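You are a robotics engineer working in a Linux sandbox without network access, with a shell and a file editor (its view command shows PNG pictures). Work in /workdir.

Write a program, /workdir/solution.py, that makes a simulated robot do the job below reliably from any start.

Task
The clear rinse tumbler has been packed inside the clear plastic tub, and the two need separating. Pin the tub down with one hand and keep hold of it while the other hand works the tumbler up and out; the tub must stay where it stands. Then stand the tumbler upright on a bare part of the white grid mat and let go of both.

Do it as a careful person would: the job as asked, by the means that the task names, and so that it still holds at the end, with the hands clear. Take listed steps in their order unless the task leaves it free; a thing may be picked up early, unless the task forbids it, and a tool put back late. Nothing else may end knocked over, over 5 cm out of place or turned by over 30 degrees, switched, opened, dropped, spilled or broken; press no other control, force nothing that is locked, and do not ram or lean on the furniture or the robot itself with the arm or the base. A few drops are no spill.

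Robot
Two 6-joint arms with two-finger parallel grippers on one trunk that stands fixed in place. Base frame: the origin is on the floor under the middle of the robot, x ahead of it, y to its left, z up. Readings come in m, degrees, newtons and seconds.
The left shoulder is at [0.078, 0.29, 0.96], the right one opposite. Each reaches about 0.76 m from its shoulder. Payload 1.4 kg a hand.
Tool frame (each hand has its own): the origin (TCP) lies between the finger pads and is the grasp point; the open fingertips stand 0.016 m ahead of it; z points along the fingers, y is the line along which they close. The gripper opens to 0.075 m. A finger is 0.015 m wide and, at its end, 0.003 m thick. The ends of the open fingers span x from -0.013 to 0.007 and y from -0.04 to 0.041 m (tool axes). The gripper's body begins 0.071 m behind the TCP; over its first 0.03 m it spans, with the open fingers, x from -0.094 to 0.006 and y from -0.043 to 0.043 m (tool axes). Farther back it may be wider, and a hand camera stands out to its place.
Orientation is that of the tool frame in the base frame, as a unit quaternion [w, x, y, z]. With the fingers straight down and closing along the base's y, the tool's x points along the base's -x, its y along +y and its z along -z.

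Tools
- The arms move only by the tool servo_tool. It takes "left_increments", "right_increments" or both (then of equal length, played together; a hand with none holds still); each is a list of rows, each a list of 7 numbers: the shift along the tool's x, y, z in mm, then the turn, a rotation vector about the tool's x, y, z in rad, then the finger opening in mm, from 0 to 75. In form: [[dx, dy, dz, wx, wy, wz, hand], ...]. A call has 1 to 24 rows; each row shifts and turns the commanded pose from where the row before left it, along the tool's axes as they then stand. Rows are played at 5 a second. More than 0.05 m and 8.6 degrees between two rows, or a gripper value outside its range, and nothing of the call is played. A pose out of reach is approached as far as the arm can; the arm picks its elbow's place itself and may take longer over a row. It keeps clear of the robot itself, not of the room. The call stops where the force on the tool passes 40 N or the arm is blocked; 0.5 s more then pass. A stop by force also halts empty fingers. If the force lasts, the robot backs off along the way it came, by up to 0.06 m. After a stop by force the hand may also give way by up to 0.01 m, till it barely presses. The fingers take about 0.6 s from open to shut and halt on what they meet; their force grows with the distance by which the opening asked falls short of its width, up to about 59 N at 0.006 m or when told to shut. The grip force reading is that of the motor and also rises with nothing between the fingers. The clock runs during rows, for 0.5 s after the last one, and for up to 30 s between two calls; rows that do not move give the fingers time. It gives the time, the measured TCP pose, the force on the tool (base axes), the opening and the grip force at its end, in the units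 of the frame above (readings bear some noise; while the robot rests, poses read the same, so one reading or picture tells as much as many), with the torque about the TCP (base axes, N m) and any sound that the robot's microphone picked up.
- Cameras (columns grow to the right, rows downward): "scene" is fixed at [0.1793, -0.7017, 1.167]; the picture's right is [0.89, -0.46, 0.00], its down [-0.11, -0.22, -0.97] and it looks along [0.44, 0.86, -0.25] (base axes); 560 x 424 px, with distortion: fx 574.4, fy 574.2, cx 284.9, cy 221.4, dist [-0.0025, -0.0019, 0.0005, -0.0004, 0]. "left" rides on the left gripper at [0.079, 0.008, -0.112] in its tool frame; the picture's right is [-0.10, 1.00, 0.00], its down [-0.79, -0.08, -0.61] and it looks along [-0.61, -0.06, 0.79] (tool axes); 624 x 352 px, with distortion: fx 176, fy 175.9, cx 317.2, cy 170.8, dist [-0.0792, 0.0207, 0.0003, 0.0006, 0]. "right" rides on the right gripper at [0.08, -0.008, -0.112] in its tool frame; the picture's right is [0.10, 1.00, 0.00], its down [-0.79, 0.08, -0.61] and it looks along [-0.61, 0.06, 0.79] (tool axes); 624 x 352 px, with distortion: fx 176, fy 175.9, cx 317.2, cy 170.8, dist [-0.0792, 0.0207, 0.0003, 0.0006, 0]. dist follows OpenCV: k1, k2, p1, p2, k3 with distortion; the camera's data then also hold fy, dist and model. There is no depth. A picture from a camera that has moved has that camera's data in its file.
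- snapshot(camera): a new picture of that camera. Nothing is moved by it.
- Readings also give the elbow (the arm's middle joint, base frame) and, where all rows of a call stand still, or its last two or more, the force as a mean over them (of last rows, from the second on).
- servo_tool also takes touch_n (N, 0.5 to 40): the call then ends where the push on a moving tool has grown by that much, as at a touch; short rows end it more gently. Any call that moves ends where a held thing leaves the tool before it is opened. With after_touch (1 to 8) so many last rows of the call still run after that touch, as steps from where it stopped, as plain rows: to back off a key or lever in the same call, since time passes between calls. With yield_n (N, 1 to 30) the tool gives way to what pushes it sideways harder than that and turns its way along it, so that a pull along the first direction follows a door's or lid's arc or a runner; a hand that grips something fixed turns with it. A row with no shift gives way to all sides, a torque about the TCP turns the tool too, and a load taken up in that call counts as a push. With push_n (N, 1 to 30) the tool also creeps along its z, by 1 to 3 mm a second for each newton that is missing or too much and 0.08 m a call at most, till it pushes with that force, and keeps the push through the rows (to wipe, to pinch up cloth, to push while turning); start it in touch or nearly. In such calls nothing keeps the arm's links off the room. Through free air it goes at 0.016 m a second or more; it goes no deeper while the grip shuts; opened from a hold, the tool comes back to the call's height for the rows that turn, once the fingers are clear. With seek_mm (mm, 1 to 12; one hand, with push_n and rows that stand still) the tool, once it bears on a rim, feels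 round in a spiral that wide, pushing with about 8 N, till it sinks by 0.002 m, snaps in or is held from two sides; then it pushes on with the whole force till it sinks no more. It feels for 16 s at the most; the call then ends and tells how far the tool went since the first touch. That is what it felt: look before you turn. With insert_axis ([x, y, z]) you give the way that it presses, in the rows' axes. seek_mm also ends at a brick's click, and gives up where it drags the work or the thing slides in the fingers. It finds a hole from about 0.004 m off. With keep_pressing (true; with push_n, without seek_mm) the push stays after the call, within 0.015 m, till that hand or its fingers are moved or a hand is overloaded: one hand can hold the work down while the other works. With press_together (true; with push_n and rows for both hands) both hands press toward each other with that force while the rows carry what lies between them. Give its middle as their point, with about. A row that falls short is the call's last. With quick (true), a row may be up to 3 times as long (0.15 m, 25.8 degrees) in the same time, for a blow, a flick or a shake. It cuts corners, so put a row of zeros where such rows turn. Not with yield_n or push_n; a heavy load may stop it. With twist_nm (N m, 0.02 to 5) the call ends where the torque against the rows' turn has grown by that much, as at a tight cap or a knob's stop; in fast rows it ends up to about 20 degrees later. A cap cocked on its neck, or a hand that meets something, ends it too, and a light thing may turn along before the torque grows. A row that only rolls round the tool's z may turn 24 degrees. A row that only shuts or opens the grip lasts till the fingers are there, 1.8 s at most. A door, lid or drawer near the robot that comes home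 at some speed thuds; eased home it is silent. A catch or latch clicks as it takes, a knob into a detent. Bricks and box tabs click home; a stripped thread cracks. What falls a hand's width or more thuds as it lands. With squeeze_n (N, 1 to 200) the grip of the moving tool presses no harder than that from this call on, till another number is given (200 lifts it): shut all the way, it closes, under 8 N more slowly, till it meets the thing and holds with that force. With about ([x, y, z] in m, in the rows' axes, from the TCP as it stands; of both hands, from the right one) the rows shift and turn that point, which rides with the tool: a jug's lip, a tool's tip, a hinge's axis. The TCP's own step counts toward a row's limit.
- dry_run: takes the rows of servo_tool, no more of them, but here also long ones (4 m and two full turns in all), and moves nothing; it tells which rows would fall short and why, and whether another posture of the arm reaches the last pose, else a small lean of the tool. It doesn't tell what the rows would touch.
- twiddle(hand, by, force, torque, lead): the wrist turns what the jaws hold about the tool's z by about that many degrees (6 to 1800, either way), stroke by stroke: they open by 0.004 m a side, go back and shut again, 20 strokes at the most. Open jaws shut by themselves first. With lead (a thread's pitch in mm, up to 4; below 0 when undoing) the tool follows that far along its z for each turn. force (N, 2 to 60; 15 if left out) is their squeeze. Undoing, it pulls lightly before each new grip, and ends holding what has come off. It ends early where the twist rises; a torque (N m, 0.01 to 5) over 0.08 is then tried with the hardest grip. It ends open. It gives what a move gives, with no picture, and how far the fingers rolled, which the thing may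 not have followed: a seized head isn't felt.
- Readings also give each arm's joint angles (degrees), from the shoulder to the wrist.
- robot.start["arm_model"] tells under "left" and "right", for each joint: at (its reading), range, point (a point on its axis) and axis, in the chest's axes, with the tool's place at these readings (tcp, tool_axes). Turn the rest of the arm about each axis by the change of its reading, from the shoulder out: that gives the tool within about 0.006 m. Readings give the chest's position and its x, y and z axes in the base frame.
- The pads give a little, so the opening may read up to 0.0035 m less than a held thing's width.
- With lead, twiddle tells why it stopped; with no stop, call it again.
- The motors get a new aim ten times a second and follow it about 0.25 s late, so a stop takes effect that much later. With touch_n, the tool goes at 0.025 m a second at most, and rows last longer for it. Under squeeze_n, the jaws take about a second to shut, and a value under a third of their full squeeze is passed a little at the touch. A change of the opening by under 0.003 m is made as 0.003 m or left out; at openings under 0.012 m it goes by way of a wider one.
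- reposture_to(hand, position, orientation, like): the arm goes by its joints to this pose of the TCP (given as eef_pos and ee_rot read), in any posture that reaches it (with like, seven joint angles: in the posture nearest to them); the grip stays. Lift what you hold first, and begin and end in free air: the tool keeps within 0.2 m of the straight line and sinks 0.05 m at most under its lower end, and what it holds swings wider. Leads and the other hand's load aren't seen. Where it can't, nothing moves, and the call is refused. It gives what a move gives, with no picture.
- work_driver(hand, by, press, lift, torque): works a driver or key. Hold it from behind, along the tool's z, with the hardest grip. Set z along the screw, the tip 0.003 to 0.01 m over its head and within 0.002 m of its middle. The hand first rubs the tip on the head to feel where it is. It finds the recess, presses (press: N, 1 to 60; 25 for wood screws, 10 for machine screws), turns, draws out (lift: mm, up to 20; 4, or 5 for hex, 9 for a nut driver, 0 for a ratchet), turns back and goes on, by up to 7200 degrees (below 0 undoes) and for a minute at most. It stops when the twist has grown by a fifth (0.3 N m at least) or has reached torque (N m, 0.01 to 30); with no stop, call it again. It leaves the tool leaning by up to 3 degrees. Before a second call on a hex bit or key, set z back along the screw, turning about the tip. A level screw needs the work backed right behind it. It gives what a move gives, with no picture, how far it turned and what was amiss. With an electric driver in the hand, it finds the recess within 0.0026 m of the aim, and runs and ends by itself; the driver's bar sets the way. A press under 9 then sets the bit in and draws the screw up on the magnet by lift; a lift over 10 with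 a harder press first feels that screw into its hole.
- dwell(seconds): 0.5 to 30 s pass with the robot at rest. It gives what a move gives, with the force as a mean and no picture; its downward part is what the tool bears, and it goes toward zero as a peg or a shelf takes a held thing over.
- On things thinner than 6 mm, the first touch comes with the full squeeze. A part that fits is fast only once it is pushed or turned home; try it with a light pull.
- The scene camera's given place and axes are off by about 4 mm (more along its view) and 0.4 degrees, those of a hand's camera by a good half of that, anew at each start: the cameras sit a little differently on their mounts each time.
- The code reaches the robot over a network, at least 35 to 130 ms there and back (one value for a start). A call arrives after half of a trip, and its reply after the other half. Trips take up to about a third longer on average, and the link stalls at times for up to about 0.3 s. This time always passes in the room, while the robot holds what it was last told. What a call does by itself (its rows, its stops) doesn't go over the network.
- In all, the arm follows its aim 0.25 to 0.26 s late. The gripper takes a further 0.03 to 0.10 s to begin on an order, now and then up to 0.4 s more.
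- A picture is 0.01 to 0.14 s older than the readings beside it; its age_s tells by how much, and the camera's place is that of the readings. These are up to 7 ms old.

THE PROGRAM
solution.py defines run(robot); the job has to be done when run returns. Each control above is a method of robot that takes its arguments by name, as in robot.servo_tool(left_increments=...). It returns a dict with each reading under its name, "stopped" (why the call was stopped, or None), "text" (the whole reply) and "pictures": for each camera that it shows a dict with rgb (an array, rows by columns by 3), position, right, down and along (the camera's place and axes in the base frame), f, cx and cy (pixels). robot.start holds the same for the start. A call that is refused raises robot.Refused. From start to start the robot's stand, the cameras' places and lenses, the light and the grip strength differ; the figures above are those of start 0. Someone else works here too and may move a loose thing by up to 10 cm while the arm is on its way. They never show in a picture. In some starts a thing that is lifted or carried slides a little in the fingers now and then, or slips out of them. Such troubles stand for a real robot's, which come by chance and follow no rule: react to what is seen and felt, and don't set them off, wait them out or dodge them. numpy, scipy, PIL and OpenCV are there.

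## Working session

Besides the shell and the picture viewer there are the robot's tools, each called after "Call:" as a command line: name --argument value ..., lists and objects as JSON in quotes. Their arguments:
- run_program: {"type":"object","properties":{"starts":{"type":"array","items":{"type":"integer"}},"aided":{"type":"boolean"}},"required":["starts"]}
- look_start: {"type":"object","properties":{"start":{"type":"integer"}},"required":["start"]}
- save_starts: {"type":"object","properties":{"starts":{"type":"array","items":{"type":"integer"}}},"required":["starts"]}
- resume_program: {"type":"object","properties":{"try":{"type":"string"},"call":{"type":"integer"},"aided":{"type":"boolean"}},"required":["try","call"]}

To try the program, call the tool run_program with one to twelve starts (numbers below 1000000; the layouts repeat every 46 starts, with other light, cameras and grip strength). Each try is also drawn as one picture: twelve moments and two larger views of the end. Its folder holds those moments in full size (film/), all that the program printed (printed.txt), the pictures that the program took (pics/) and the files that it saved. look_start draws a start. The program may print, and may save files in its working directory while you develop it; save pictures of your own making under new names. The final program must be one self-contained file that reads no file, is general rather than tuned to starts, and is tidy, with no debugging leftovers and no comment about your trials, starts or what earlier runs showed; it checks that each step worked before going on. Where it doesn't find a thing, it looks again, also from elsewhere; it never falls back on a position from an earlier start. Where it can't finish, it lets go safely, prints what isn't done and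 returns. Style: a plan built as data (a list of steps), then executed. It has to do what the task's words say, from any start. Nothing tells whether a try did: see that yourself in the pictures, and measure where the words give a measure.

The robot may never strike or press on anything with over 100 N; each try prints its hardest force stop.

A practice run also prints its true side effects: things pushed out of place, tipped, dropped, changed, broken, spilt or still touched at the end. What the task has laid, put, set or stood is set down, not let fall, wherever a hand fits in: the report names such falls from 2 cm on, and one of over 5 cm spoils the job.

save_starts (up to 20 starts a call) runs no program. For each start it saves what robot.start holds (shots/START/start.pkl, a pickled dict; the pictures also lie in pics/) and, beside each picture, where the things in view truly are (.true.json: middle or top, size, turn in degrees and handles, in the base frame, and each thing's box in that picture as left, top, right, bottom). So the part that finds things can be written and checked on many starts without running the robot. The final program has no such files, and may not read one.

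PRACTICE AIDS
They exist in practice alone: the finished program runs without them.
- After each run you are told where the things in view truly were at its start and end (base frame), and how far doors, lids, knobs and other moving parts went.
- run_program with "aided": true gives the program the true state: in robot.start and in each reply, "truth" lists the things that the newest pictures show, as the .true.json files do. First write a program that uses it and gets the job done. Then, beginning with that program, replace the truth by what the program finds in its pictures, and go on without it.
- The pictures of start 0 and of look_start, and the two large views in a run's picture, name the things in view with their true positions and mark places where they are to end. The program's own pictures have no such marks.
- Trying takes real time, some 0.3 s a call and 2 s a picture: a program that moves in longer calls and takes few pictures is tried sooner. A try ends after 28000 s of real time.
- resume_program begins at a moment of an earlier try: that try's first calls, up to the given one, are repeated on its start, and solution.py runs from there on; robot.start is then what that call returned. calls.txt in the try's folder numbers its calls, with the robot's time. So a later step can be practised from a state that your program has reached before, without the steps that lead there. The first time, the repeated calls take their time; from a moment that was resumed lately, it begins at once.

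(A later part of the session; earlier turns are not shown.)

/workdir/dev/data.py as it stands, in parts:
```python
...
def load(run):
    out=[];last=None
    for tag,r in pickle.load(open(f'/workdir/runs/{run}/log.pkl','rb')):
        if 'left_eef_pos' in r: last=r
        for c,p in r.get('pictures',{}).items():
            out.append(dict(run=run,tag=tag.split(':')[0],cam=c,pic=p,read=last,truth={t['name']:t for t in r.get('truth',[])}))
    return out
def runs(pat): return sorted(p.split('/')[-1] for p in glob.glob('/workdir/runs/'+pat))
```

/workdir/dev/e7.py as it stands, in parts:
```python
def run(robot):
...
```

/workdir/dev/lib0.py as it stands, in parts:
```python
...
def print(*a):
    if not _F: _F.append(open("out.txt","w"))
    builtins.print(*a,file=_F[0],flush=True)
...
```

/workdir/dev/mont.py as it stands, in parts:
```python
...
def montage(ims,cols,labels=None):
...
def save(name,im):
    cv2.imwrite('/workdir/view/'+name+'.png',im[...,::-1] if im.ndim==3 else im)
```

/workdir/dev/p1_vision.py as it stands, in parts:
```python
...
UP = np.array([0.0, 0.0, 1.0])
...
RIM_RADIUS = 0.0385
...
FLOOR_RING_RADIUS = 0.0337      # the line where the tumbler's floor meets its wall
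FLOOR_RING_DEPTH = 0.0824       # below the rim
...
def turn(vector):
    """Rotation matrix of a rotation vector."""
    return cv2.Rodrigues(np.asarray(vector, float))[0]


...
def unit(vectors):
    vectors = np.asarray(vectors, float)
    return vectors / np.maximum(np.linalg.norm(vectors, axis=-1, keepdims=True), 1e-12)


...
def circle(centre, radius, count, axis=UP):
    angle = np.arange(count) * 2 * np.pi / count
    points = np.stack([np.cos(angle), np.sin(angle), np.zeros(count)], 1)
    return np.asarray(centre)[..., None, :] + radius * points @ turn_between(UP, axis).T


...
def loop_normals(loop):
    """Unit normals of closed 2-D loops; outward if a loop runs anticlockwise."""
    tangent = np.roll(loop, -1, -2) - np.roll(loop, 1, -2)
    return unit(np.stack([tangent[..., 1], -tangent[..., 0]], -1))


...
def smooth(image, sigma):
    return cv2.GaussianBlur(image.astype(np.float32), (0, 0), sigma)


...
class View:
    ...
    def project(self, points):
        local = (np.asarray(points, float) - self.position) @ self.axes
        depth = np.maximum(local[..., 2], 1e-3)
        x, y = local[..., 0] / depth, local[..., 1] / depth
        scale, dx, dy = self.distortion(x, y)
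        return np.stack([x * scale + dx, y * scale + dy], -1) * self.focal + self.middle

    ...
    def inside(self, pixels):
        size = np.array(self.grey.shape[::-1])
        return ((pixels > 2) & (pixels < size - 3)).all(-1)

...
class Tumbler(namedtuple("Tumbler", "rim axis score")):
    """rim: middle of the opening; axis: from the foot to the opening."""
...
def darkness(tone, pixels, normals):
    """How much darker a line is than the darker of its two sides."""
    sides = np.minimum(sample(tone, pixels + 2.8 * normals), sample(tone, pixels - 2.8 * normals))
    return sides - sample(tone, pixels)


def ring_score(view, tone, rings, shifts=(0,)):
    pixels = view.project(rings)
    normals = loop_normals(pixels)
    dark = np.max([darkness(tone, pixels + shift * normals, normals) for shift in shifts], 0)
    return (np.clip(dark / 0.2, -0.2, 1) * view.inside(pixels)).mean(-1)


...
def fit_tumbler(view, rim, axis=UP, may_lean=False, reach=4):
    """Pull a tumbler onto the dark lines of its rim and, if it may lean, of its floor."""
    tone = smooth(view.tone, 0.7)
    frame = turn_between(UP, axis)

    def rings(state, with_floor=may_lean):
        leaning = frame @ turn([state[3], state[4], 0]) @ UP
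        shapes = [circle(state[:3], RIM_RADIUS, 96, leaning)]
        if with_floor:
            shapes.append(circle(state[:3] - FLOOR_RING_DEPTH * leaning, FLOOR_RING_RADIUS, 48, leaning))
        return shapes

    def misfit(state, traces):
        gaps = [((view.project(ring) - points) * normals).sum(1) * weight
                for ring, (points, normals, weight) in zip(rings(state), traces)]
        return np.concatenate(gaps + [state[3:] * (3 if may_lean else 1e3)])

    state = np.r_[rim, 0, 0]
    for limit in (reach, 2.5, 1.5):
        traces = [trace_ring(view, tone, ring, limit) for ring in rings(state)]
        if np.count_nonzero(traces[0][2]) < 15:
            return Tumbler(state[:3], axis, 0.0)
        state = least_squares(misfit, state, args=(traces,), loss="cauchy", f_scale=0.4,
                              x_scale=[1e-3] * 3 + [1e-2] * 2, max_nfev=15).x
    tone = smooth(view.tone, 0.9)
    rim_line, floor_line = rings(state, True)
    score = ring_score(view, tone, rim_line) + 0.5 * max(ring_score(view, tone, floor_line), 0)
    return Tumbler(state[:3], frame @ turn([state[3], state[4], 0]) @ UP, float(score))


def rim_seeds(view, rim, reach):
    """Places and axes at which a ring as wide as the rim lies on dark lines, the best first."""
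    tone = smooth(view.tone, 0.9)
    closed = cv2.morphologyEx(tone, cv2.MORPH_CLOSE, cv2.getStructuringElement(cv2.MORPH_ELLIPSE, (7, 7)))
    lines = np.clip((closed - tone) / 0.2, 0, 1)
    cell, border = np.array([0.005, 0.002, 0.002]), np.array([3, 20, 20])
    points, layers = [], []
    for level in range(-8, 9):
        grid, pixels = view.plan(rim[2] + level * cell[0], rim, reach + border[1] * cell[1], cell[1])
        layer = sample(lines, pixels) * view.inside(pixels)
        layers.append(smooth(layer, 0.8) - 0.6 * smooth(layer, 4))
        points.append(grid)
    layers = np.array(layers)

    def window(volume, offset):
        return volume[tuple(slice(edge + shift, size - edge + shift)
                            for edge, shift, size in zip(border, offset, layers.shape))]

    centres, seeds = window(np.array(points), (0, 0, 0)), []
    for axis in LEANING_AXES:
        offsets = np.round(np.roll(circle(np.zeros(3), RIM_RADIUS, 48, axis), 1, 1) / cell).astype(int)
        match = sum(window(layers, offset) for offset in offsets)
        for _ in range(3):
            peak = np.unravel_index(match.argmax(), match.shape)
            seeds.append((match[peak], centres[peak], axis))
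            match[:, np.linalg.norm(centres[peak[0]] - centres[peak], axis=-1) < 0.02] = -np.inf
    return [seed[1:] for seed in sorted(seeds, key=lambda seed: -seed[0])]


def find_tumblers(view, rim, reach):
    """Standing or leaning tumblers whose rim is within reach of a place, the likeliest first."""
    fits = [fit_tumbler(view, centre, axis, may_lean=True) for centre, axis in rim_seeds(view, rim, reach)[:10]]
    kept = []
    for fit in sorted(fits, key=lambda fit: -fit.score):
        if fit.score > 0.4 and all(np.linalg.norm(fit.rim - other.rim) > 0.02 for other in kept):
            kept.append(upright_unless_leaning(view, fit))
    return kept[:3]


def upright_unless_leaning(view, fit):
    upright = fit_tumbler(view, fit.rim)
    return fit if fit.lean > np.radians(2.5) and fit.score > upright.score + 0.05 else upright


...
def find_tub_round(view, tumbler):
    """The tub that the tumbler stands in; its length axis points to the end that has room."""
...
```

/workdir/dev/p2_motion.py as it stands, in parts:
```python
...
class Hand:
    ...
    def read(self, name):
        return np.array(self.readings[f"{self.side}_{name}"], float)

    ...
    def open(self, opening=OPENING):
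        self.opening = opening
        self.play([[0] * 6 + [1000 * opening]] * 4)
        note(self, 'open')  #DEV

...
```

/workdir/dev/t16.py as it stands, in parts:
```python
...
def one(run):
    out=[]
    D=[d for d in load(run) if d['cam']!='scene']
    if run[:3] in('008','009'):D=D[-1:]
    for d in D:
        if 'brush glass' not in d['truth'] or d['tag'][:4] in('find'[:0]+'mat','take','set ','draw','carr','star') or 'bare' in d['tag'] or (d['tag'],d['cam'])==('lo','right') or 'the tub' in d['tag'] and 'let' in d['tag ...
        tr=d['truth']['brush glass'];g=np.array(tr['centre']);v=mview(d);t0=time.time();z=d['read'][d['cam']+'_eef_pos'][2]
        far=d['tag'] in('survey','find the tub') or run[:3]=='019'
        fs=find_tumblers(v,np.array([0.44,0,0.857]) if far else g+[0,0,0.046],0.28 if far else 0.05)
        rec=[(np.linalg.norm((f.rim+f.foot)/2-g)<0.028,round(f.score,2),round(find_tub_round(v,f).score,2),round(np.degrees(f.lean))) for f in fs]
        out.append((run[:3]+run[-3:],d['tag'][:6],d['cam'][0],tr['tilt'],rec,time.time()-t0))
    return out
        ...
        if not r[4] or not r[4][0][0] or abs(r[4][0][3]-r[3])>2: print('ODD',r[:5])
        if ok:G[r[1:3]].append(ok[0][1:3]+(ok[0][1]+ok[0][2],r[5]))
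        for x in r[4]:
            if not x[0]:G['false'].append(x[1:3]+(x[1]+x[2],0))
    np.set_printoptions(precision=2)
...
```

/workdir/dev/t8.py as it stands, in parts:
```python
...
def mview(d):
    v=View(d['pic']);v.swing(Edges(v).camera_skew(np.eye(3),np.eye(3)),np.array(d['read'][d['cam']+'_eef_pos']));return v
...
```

```bash
cd /workdir; cat dev/t8.py; cat dev/mont.py; cat dev/e7.py; ls runs; time python dev/t16.py
```

```text
import sys,time;sys.path.insert(0,'/workdir/dev')
from p1_vision import *;from data import *;from mont import *
import p1_vision as V
np.set_printoptions(precision=1,suppress=True,linewidth=200,sign=' ')
def mview(d):
    v=View(d['pic']);v.swing(Edges(v).camera_skew(np.eye(3),np.eye(3)),np.array(d['read'][d['cam']+'_eef_pos']));return v
def matim(m,pl):
    g=np.clip((m.tone-np.median(m.tone[m.grid]) if m.grid.any() else m.tone-5)*300+170,0,255)
    im=np.dstack([g]*3);im[~m.grid]*=[1,.6,.6];im[m.grid&~m.bare]*=[.5,.5,1];im=im.astype(np.uint8)
    if pl is not None:
        i=np.round((pl[:2]-m.points[0,0,:2])/m.STEP).astype(int);cv2.circle(im,(int(i[1]),int(i[0])),int(0.035/m.STEP),(0,200,0),1)
    return im[::-1,::-1]
if __name__=='__main__':
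  ims=[];lab=[];FR=[]
  for run in runs('007*'):
    D=load(run);g=np.array(D[0]['truth']['brush glass']['centre']);g[2]=0.857;t=np.array(D[0]['truth']['box for scraps']['centre']);o=''
    for d in D:
        if d['cam']=='scene' or d['tag']=='start':continue
        v=mview(d)
        if d['cam']=='left' and d['tag'] in('survey','mat'):
            t0=time.time();c=np.array([0.58,0.1,0.762]) if d['tag']=='survey' else np.array([t[0]+0.13,t[1]+0.2,0.762]);m=Mat(v,c,0.25 if d['tag']=='survey' else 0.15)
            pl=next(m.places(g,0.03),None);ims.append(cv2.resize(matim(m,pl),(250,250),interpolation=cv2.INTER_AREA));lab.append(run[-3:])
            o+=f" {d['tag']} z{m.z*1000-762:.0f} "+(f"{np.round((pl-t)[:2]*1000)} room {m.room_at(pl)*1000:.0f}" if pl is not None else 'none')+f' {time.time()-t0:.1f}s'
        if d['tag']=='mat':continue
        fs=find_tumblers(v,g,0.25)
        if not fs: o+=f' NONE {d["cam"]} {d["tag"]}';continue
        f=fs[0];tb=find_tub_round(v,f);l=fit_tumbler(v,f.rim,may_lean=True)
        if d['tag'] in('survey','hi'):o+=f' [{f.score:.2f} {tb.score:.2f} z{f.rim[2]*1000-857:.0f}]'
        P,N,W=trace_ring(v,smooth(v.tone,0.7),circle(f.rim-0.082*UP,0.032,96),3)
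        FR.append((d['cam'],d['tag'],v,f.rim,P,N,W,np.degrees(l.axis[:2]),(l.rim-f.rim)*1000))
    print(run[-3:],o)
  for sel in [('left',),('right',),('left','right')]:
    r=least_squares(lambda x:np.concatenate([((v.project(circle(rim-x[0]*UP,x[1],96))-P)*N).sum(1)*W for c,t,v,rim,P,N,W,_,_ in FR if c in sel]),[0.082,0.032],loss='cauchy',f_scale=0.5,x_scale=1e-3).x;print(sel,r*1000)
  for k in sorted({f[:2] for f in FR}): a=np.array([np.r_[f[7],f[8]] for f in FR if f[:2]==k]);print(k,a.mean(0),a.std(0))
  save('m',montage(ims,7,lab))
import sys,pickle,numpy as np,cv2
def montage(ims,cols,labels=None):
    h=max(i.shape[0] for i in ims);w=max(i.shape[1] for i in ims)
    rows=(len(ims)+cols-1)//cols
    M=np.zeros((rows*h,cols*w,3),np.uint8)
    for k,i in enumerate(ims):
        if i.ndim==2: i=np.dstack([i]*3)
        i=np.ascontiguousarray(i)
        if labels is not None:
            i=i.copy();cv2.putText(i,str(labels[k]),(4,16),0,0.55,(255,255,0),2)
        M[(k//cols)*h:(k//cols)*h+i.shape[0],(k%cols)*w:(k%cols)*w+i.shape[1]]=i
    return M
def save(name,im):
    cv2.imwrite('/workdir/view/'+name+'.png',im[...,::-1] if im.ndim==3 else im)

def run(robot):
    import pickle
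    L=pickle.load(open('/workdir/runs/014_start110/log.pkl','rb'));st=L[0][1]
    robot.start=dict(robot.start,arm_model=st['arm_model']);rd=dict(robot.start)
    h=Hand(robot,rd,'right',np.eye(3));l=Hand(robot,rd,'left',np.eye(3))
    _ST['step']='lean'
    l.look();l.open();l.move(l.pose.shifted(0.04*UP),SLOW);l.look()
    for k in range(3):
        l.look_down_from([0.445,-0.02,0.955]);r=robot.dwell(seconds=5);rd.update(r);say(r['right_force'])
    l.look_down_from([0.445,-0.02,0.90]);l.look_down_from([0.39,0.14,0.97])
004_start4
005_start14
006_start1
006_start2
006_start5
007_start100
007_start101
007_start102
007_start103
007_start104
007_start105
007_start106
007_start107
007_start108
007_start109
008_start110
009_start110
010_start110
011_start110
012_start110
013_start110
014_start110
015_start110
016_start110
016_start111
016_start112
016_start113
017_start110
017_start112
017_start114
017_start115
018_start110
019_start110
ODD ('007100', 'survey', 'l', 0, [(np.False_, 0.99, 0.19, 24), (np.False_, 0.76, 0.22, 25), (np.True_, 0.61, 0.8, 0)])
ODD ('016111', 'let go', 'l', 0, [(np.True_, 0.94, 0.63, 4), (np.False_, 0.52, 0.34, 13), (np.False_, 0.4, 0.46, 11)])
ODD ('017112', 'find t', 'r', 0, [(np.False_, 0.86, 0.53, 20), (np.True_, 0.78, 0.61, 0), (np.False_, 0.51, 0.29, 26)])
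ODD ('017112', 'let go', 'l', 0, [(np.True_, 0.84, 0.33, 3), (np.True_, 0.6, 0.5, 0), (np.False_, 0.43, 0.58, 16)])
('survey', 'l') 10 min [ 0.61  0.51  1.32  0.72] med [ 0.87  0.78  1.61  0.94] max [ 1.01  0.84  1.84  1.06]
false 57 min [ 0.4   0.19  0.64  0.  ] med [ 0.45  0.41  0.87  0.  ] max [ 0.99  0.71  1.7   0.  ]
('survey', 'r') 10 min [ 0.9   0.61  1.51  0.68] med [ 0.98  0.74  1.71  0.71] max [ 1.03  0.81  1.83  0.99]
('hi', 'r') 10 min [ 0.9   0.77  1.72  0.53] med [ 1.02  0.83  1.84  0.77] max [ 1.08  0.85  1.93  0.84]
('hi', 'l') 10 min [ 0.81  0.63  1.51  0.48] med [ 0.96  0.77  1.72  0.77] max [ 1.01  0.85  1.82  0.84]
('lo', 'l') 10 min [ 0.73  0.54  1.38  0.54] med [ 0.83  0.69  1.52  0.72] max [ 0.89  0.78  1.6   0.85]
('lean', 'l') 7 min [ 0.77  0.43  1.46  0.69] med [ 1.    0.6   1.57  0.74] max [ 1.04  0.74  1.64  0.97]
('find t', 'l') 8 min [ 0.69  0.55  1.32  0.7 ] med [ 0.86  0.75  1.55  0.89] max [ 0.97  0.81  1.78  1.09]
('reach ', 'l') 18 min [ 0.74  0.55  1.39  0.51] med [ 0.89  0.71  1.59  0.73] max [ 1.1   0.87  1.85  0.86]
('pin th', 'r') 8 min [ 0.75  0.66  1.45  0.49] med [ 0.8   0.76  1.58  0.57] max [ 0.88  0.82  1.65  0.65]
('let go', 'l') 5 min [ 0.83  0.33  1.17  0.8 ] med [ 0.84  0.43  1.26  0.81] max [ 0.94  0.63  1.57  0.87]
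('find t', 'r') 2 min [ 0.75  0.61  1.36  0.81] med [ 0.77  0.61  1.38  0.88] max [ 0.78  0.61  1.39  0.95]
real	0m44.565s
user	1m19.495s
sys	0m1.764s
```

View /workdir/start0/pics/000_scene.png

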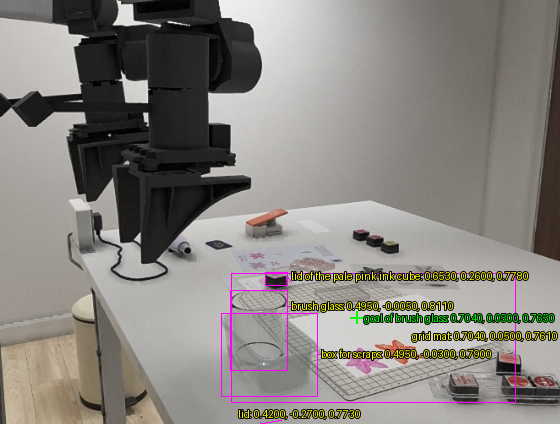

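```bash
cd /workdir; cat shots/0/pics/*scene*.true.json 2>/dev/null | head -c 2500; ls shots/0 shots/0/pics | head -20
cat > dev/t17.py <<'E'
import sys;sys.path.insert(0,'/workdir/dev')
from t8 import *
from multiprocessing import Pool
def one(run):
    out=[]
    D=[d for d in load(run) if d['cam']!='scene']
    for d in D:
        if 'brush glass' not in d['truth'] or d['tag'] not in('survey','find the tub','hi','reach for the tumbler','pin the tub','lean'):continue
        tr=d['truth']['brush glass'];g=np.array(tr['centre']);v=mview(d)
        far=d['tag'] in('survey','find the tub') or run[:3]=='019'
        fs=find_tumblers(v,np.array([0.44,0,0.857]) if far else g+[0,0,0.046],0.28 if far else 0.05)
        for f in fs:
            tb=find_tub_round(v,f)
            if np.linalg.norm((f.rim+f.foot)/2-g)>0.028 and f.score+tb.score>1.05:
                im=v.rgb.copy()
                for ring in (circle(f.rim,RIM_RADIUS,48,f.axis),circle(f.rim-FLOOR_RING_DEPTH*f.axis,FLOOR_RING_RADIUS,24,f.axis)):
                    for p in v.project(ring):cv2.circle(im,(int(p[0]),int(p[1])),1,(255,0,0),-1)
                print(run,d['tag'],d['cam'],(f.rim*1000).round(),np.degrees(f.axis[:2]).round(),round(f.score,2),round(tb.score,2),g,tr['tilt'])
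                out.append(im)
    return out
if __name__=='__main__':
    R=sum(Pool(2).map(one,runs('007*')+runs('019*')+runs('016*')+runs('017*')),[])
    save('m',montage(R[:9],3))
E
python dev/t17.py
```

```text
{"time_s": 0.0, "things": [{"name": "box for scraps", "centre": [0.495, -0.03, 0.79], "size": [0.162, 0.09, 0.061], "yaw": 90.0, "tilt": 0, "foot_top_z": [0.76, 0.821], "box": [221, 313, 317, 396]}, {"name": "brush glass", "centre": [0.495, -0.005, 0.811], "size": [0.08, 0.078, 0.092], "yaw": 90.0, "tilt": 0, "foot_top_z": [0.765, 0.857], "box": [230, 290, 287, 370]}, {"name": "grid mat", "centre": [0.704, 0.05, 0.761], "size": [0.402, 0.303, 0.002], "yaw": 90.0, "tilt": 0, "foot_top_z": [0.76, 0.762], "box": [231, 273, 515, 402]}, {"name": "lid", "centre": [0.42, -0.27, 0.773], "size": [0.17, 0.098, 0.017], "yaw": 90.0, "tilt": 3, "foot_top_z": [0.76, 0.787], "box": [238, 427, 325, 445]}, {"name": "lid of the pale pink ink cube", "centre": [0.653, 0.26, 0.778], "size": [0.032, 0.032, 0.012], "yaw": 102.0, "tilt": 1, "foot_top_z": [0.772, 0.785], "box": [265, 272, 287, 285]}]}shots/0:
pics
start.pkl

shots/0/pics:
000_left.json
000_left.png
000_left.true.json
000_right.json
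000_right.png
000_right.true.json
000_scene.json
000_scene.png
000_scene.true.json
016_start110 find the tub left [  7896. -13673.  -5196.] [ 0. -0.] 0.99 0.71 [ 0.4 -0.1  0.8] 0
017_start112 find the tub right [ 712.  176.  875.] [20. -0.] 0.86 0.53 [ 0.5 -0.   0.8] 0
017_start114 find the tub left [ 736. -340.  841.] [  5. -14.] 0.57 0.51 [ 0.4  0.   0.8] 0
007_start100 survey left [ 428. -290.  846.] [  2. -24.] 0.99 0.19 [ 0.4 -0.1  0.8] 0
007_start101 survey left [ 634. -243.  892.] [  1. -21.] 0.5 0.56 [ 0.4 -0.   0.8] 0
007_start107 survey left [ 766. -392.  830.] [  7. -11.] 0.62 0.5 [ 0.5 -0.   0.8] 0
016_start113 find the tub left [ 701. -403.  827.] [  5. -14.] 0.6 0.54 [ 0.4 -0.   0.8] 0
```

View /workdir/view/m.png

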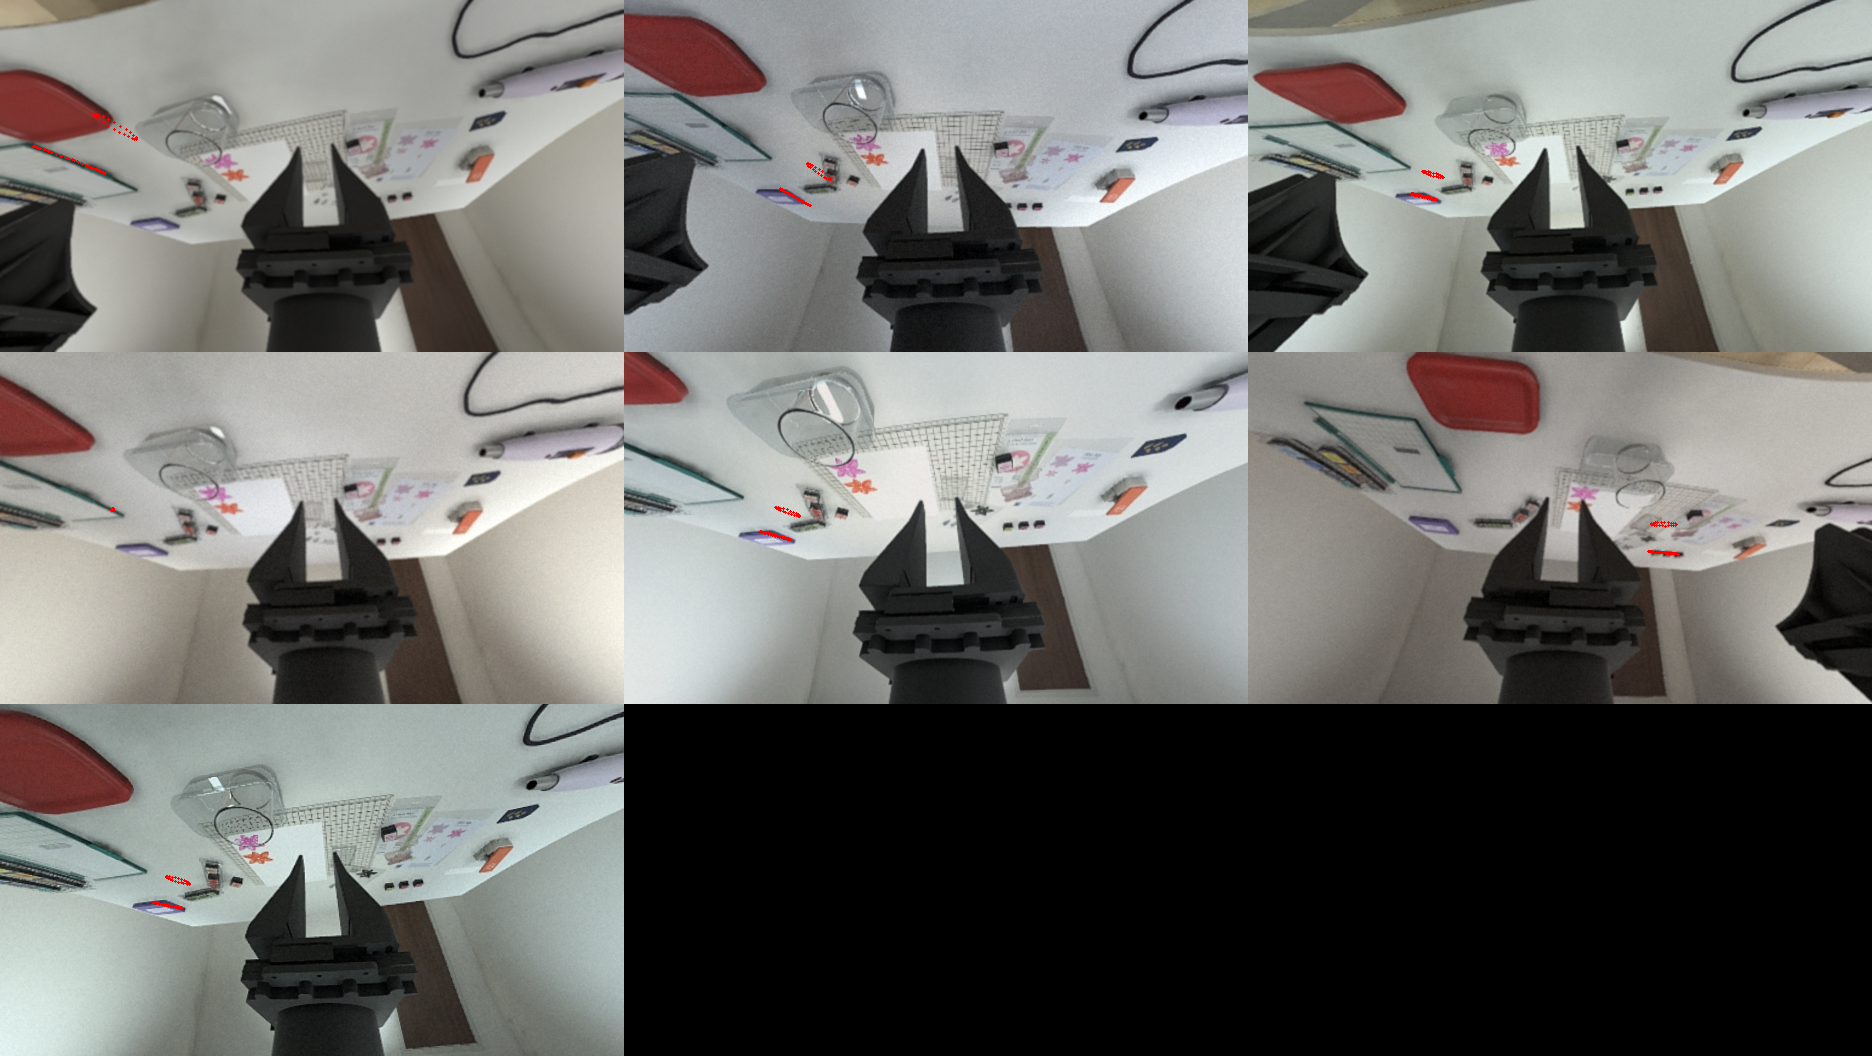

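```bash
cd /workdir; python - <<'E'
p='dev/p1_vision.py';s=open(p).read()
s=s.replace('''def ring_score(view, tone, rings, shifts=(0,)):
    pixels = view.project(rings)
    normals = loop_normals(pixels)
    dark = np.max([darkness(tone, pixels + shift * normals, normals) for shift in shifts], 0)
    return (np.clip(dark / 0.2, -0.2, 1) * view.inside(pixels)).mean(-1)
''','''def ring_score(view, tone, ring):
    pixels = view.project(ring)
    return (np.clip(darkness(tone, pixels, loop_normals(pixels)) / 0.2, -0.2, 1) * view.inside(pixels)).mean()


def shows_opening(view, rim, axis):
    """Seen edge-on, a rim would fit any dark line."""
    return unit(view.position - rim) @ axis > 0.36
''')
s=s.replace('''        match = sum(window(layers, offset) for offset in offsets)
''','''        match = sum(window(layers, offset) for offset in offsets)
        match[~shows_opening(view, centres, axis)] = -np.inf
''')
s=s.replace('''        if np.count_nonzero(traces[0][2]) < 15:
            return Tumbler(state[:3], axis, 0.0)
''','''        if np.count_nonzero(traces[0][2]) < 15:
            return Tumbler(rim, axis, 0.0)
''')
s=s.replace('''    tone = smooth(view.tone, 0.9)
    rim_line, floor_line = rings(state, True)
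    score = ring_score(view, tone, rim_line) + 0.5 * max(ring_score(view, tone, floor_line), 0)
    return Tumbler(state[:3], frame @ turn([state[3], state[4], 0]) @ UP, float(score))
''','''    if np.linalg.norm(state[:3] - rim) > 0.04 or not shows_opening(view, state[:3], axis_of(state)):
        return Tumbler(rim, axis, 0.0)
    tone = smooth(view.tone, 0.9)
    rim_line, floor_line = rings(state, True)
    score = ring_score(view, tone, rim_line) + 0.5 * max(ring_score(view, tone, floor_line), 0)
    return Tumbler(state[:3], axis_of(state), float(score))
''')
s=s.replace('''    def rings(state, with_floor=may_lean):
        leaning = frame @ turn([state[3], state[4], 0]) @ UP
''','''    def axis_of(state):
        return frame @ turn([state[3], state[4], 0]) @ UP

    def rings(state, with_floor=may_lean):
        leaning = axis_of(state)
''')
s=s.replace('''            kept.append(upright_unless_leaning(view, fit))
    return kept[:3]
''','''            kept.append(upright_unless_leaning(view, fit))
    return sorted(kept, key=lambda fit: -fit.score)[:3]
''')
open(p,'w').write(s)
E
sed -i 's/round(np.degrees(f.lean)))/round(np.degrees(f.lean)),round(unit(v.position-f.rim)@f.axis,2))/; s/ok\[0\]\[2\],r\[5\])/ok[0][2],ok[0][4])/; s/x\[1\]+x\[2\],0))/x[1]+x[2],x[4]))/' dev/t16.py; python dev/t16.py
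```

```text
ODD ('016111', 'let go', 'l', 0, [(np.True_, 0.94, 0.63, 4, np.float64(0.81)), (np.False_, 0.52, 0.34, 13, np.float64(0.8)), (np.False_, 0.4, 0.46, 11, np.float64(0.67))])
ODD ('017112', 'let go', 'l', 0, [(np.True_, 0.84, 0.33, 3, np.float64(0.66)), (np.True_, 0.61, 0.49, 0, np.float64(0.62)), (np.True_, 0.6, 0.5, 0, np.float64(0.62))])
('survey', 'l') 10 min [ 0.61  0.51  1.32  0.57] med [ 0.87  0.78  1.61  0.65] max [ 1.01  0.84  1.84  0.71]
('survey', 'r') 10 min [ 0.9   0.61  1.51  0.58] med [ 0.98  0.74  1.71  0.66] max [ 1.03  0.81  1.83  0.72]
('hi', 'r') 10 min [ 0.9   0.77  1.72  0.58] med [ 1.02  0.83  1.85  0.6 ] max [ 1.08  0.85  1.93  0.61]
('hi', 'l') 10 min [ 0.81  0.63  1.51  0.73] med [ 0.96  0.77  1.72  0.75] max [ 1.01  0.85  1.82  0.78]
('lo', 'l') 10 min [ 0.73  0.54  1.38  0.6 ] med [ 0.83  0.69  1.52  0.62] max [ 0.89  0.78  1.6   0.65]
false 34 min [ 0.4   0.34  0.79  0.45] med [ 0.44  0.43  0.87  0.69] max [ 0.52  0.49  0.97  0.91]
('lean', 'l') 7 min [ 0.77  0.43  1.46  0.69] med [ 1.    0.6   1.57  0.78] max [ 1.04  0.74  1.64  0.85]
('find t', 'l') 8 min [ 0.69  0.55  1.33  0.55] med [ 0.86  0.75  1.55  0.56] max [ 0.97  0.81  1.78  0.67]
('reach ', 'l') 18 min [ 0.74  0.55  1.39  0.51] med [ 0.89  0.71  1.59  0.69] max [ 1.11  0.87  1.85  0.8 ]
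('pin th', 'r') 8 min [ 0.75  0.66  1.45  0.59] med [ 0.8   0.76  1.58  0.62] max [ 0.88  0.82  1.65  0.62]
('let go', 'l') 5 min [ 0.83  0.33  1.17  0.66] med [ 0.84  0.43  1.26  0.76] max [ 0.94  0.63  1.57  0.81]
('find t', 'r') 2 min [ 0.75  0.61  1.36  0.56] med [ 0.77  0.61  1.38  0.56] max [ 0.78  0.61  1.39  0.56]
```

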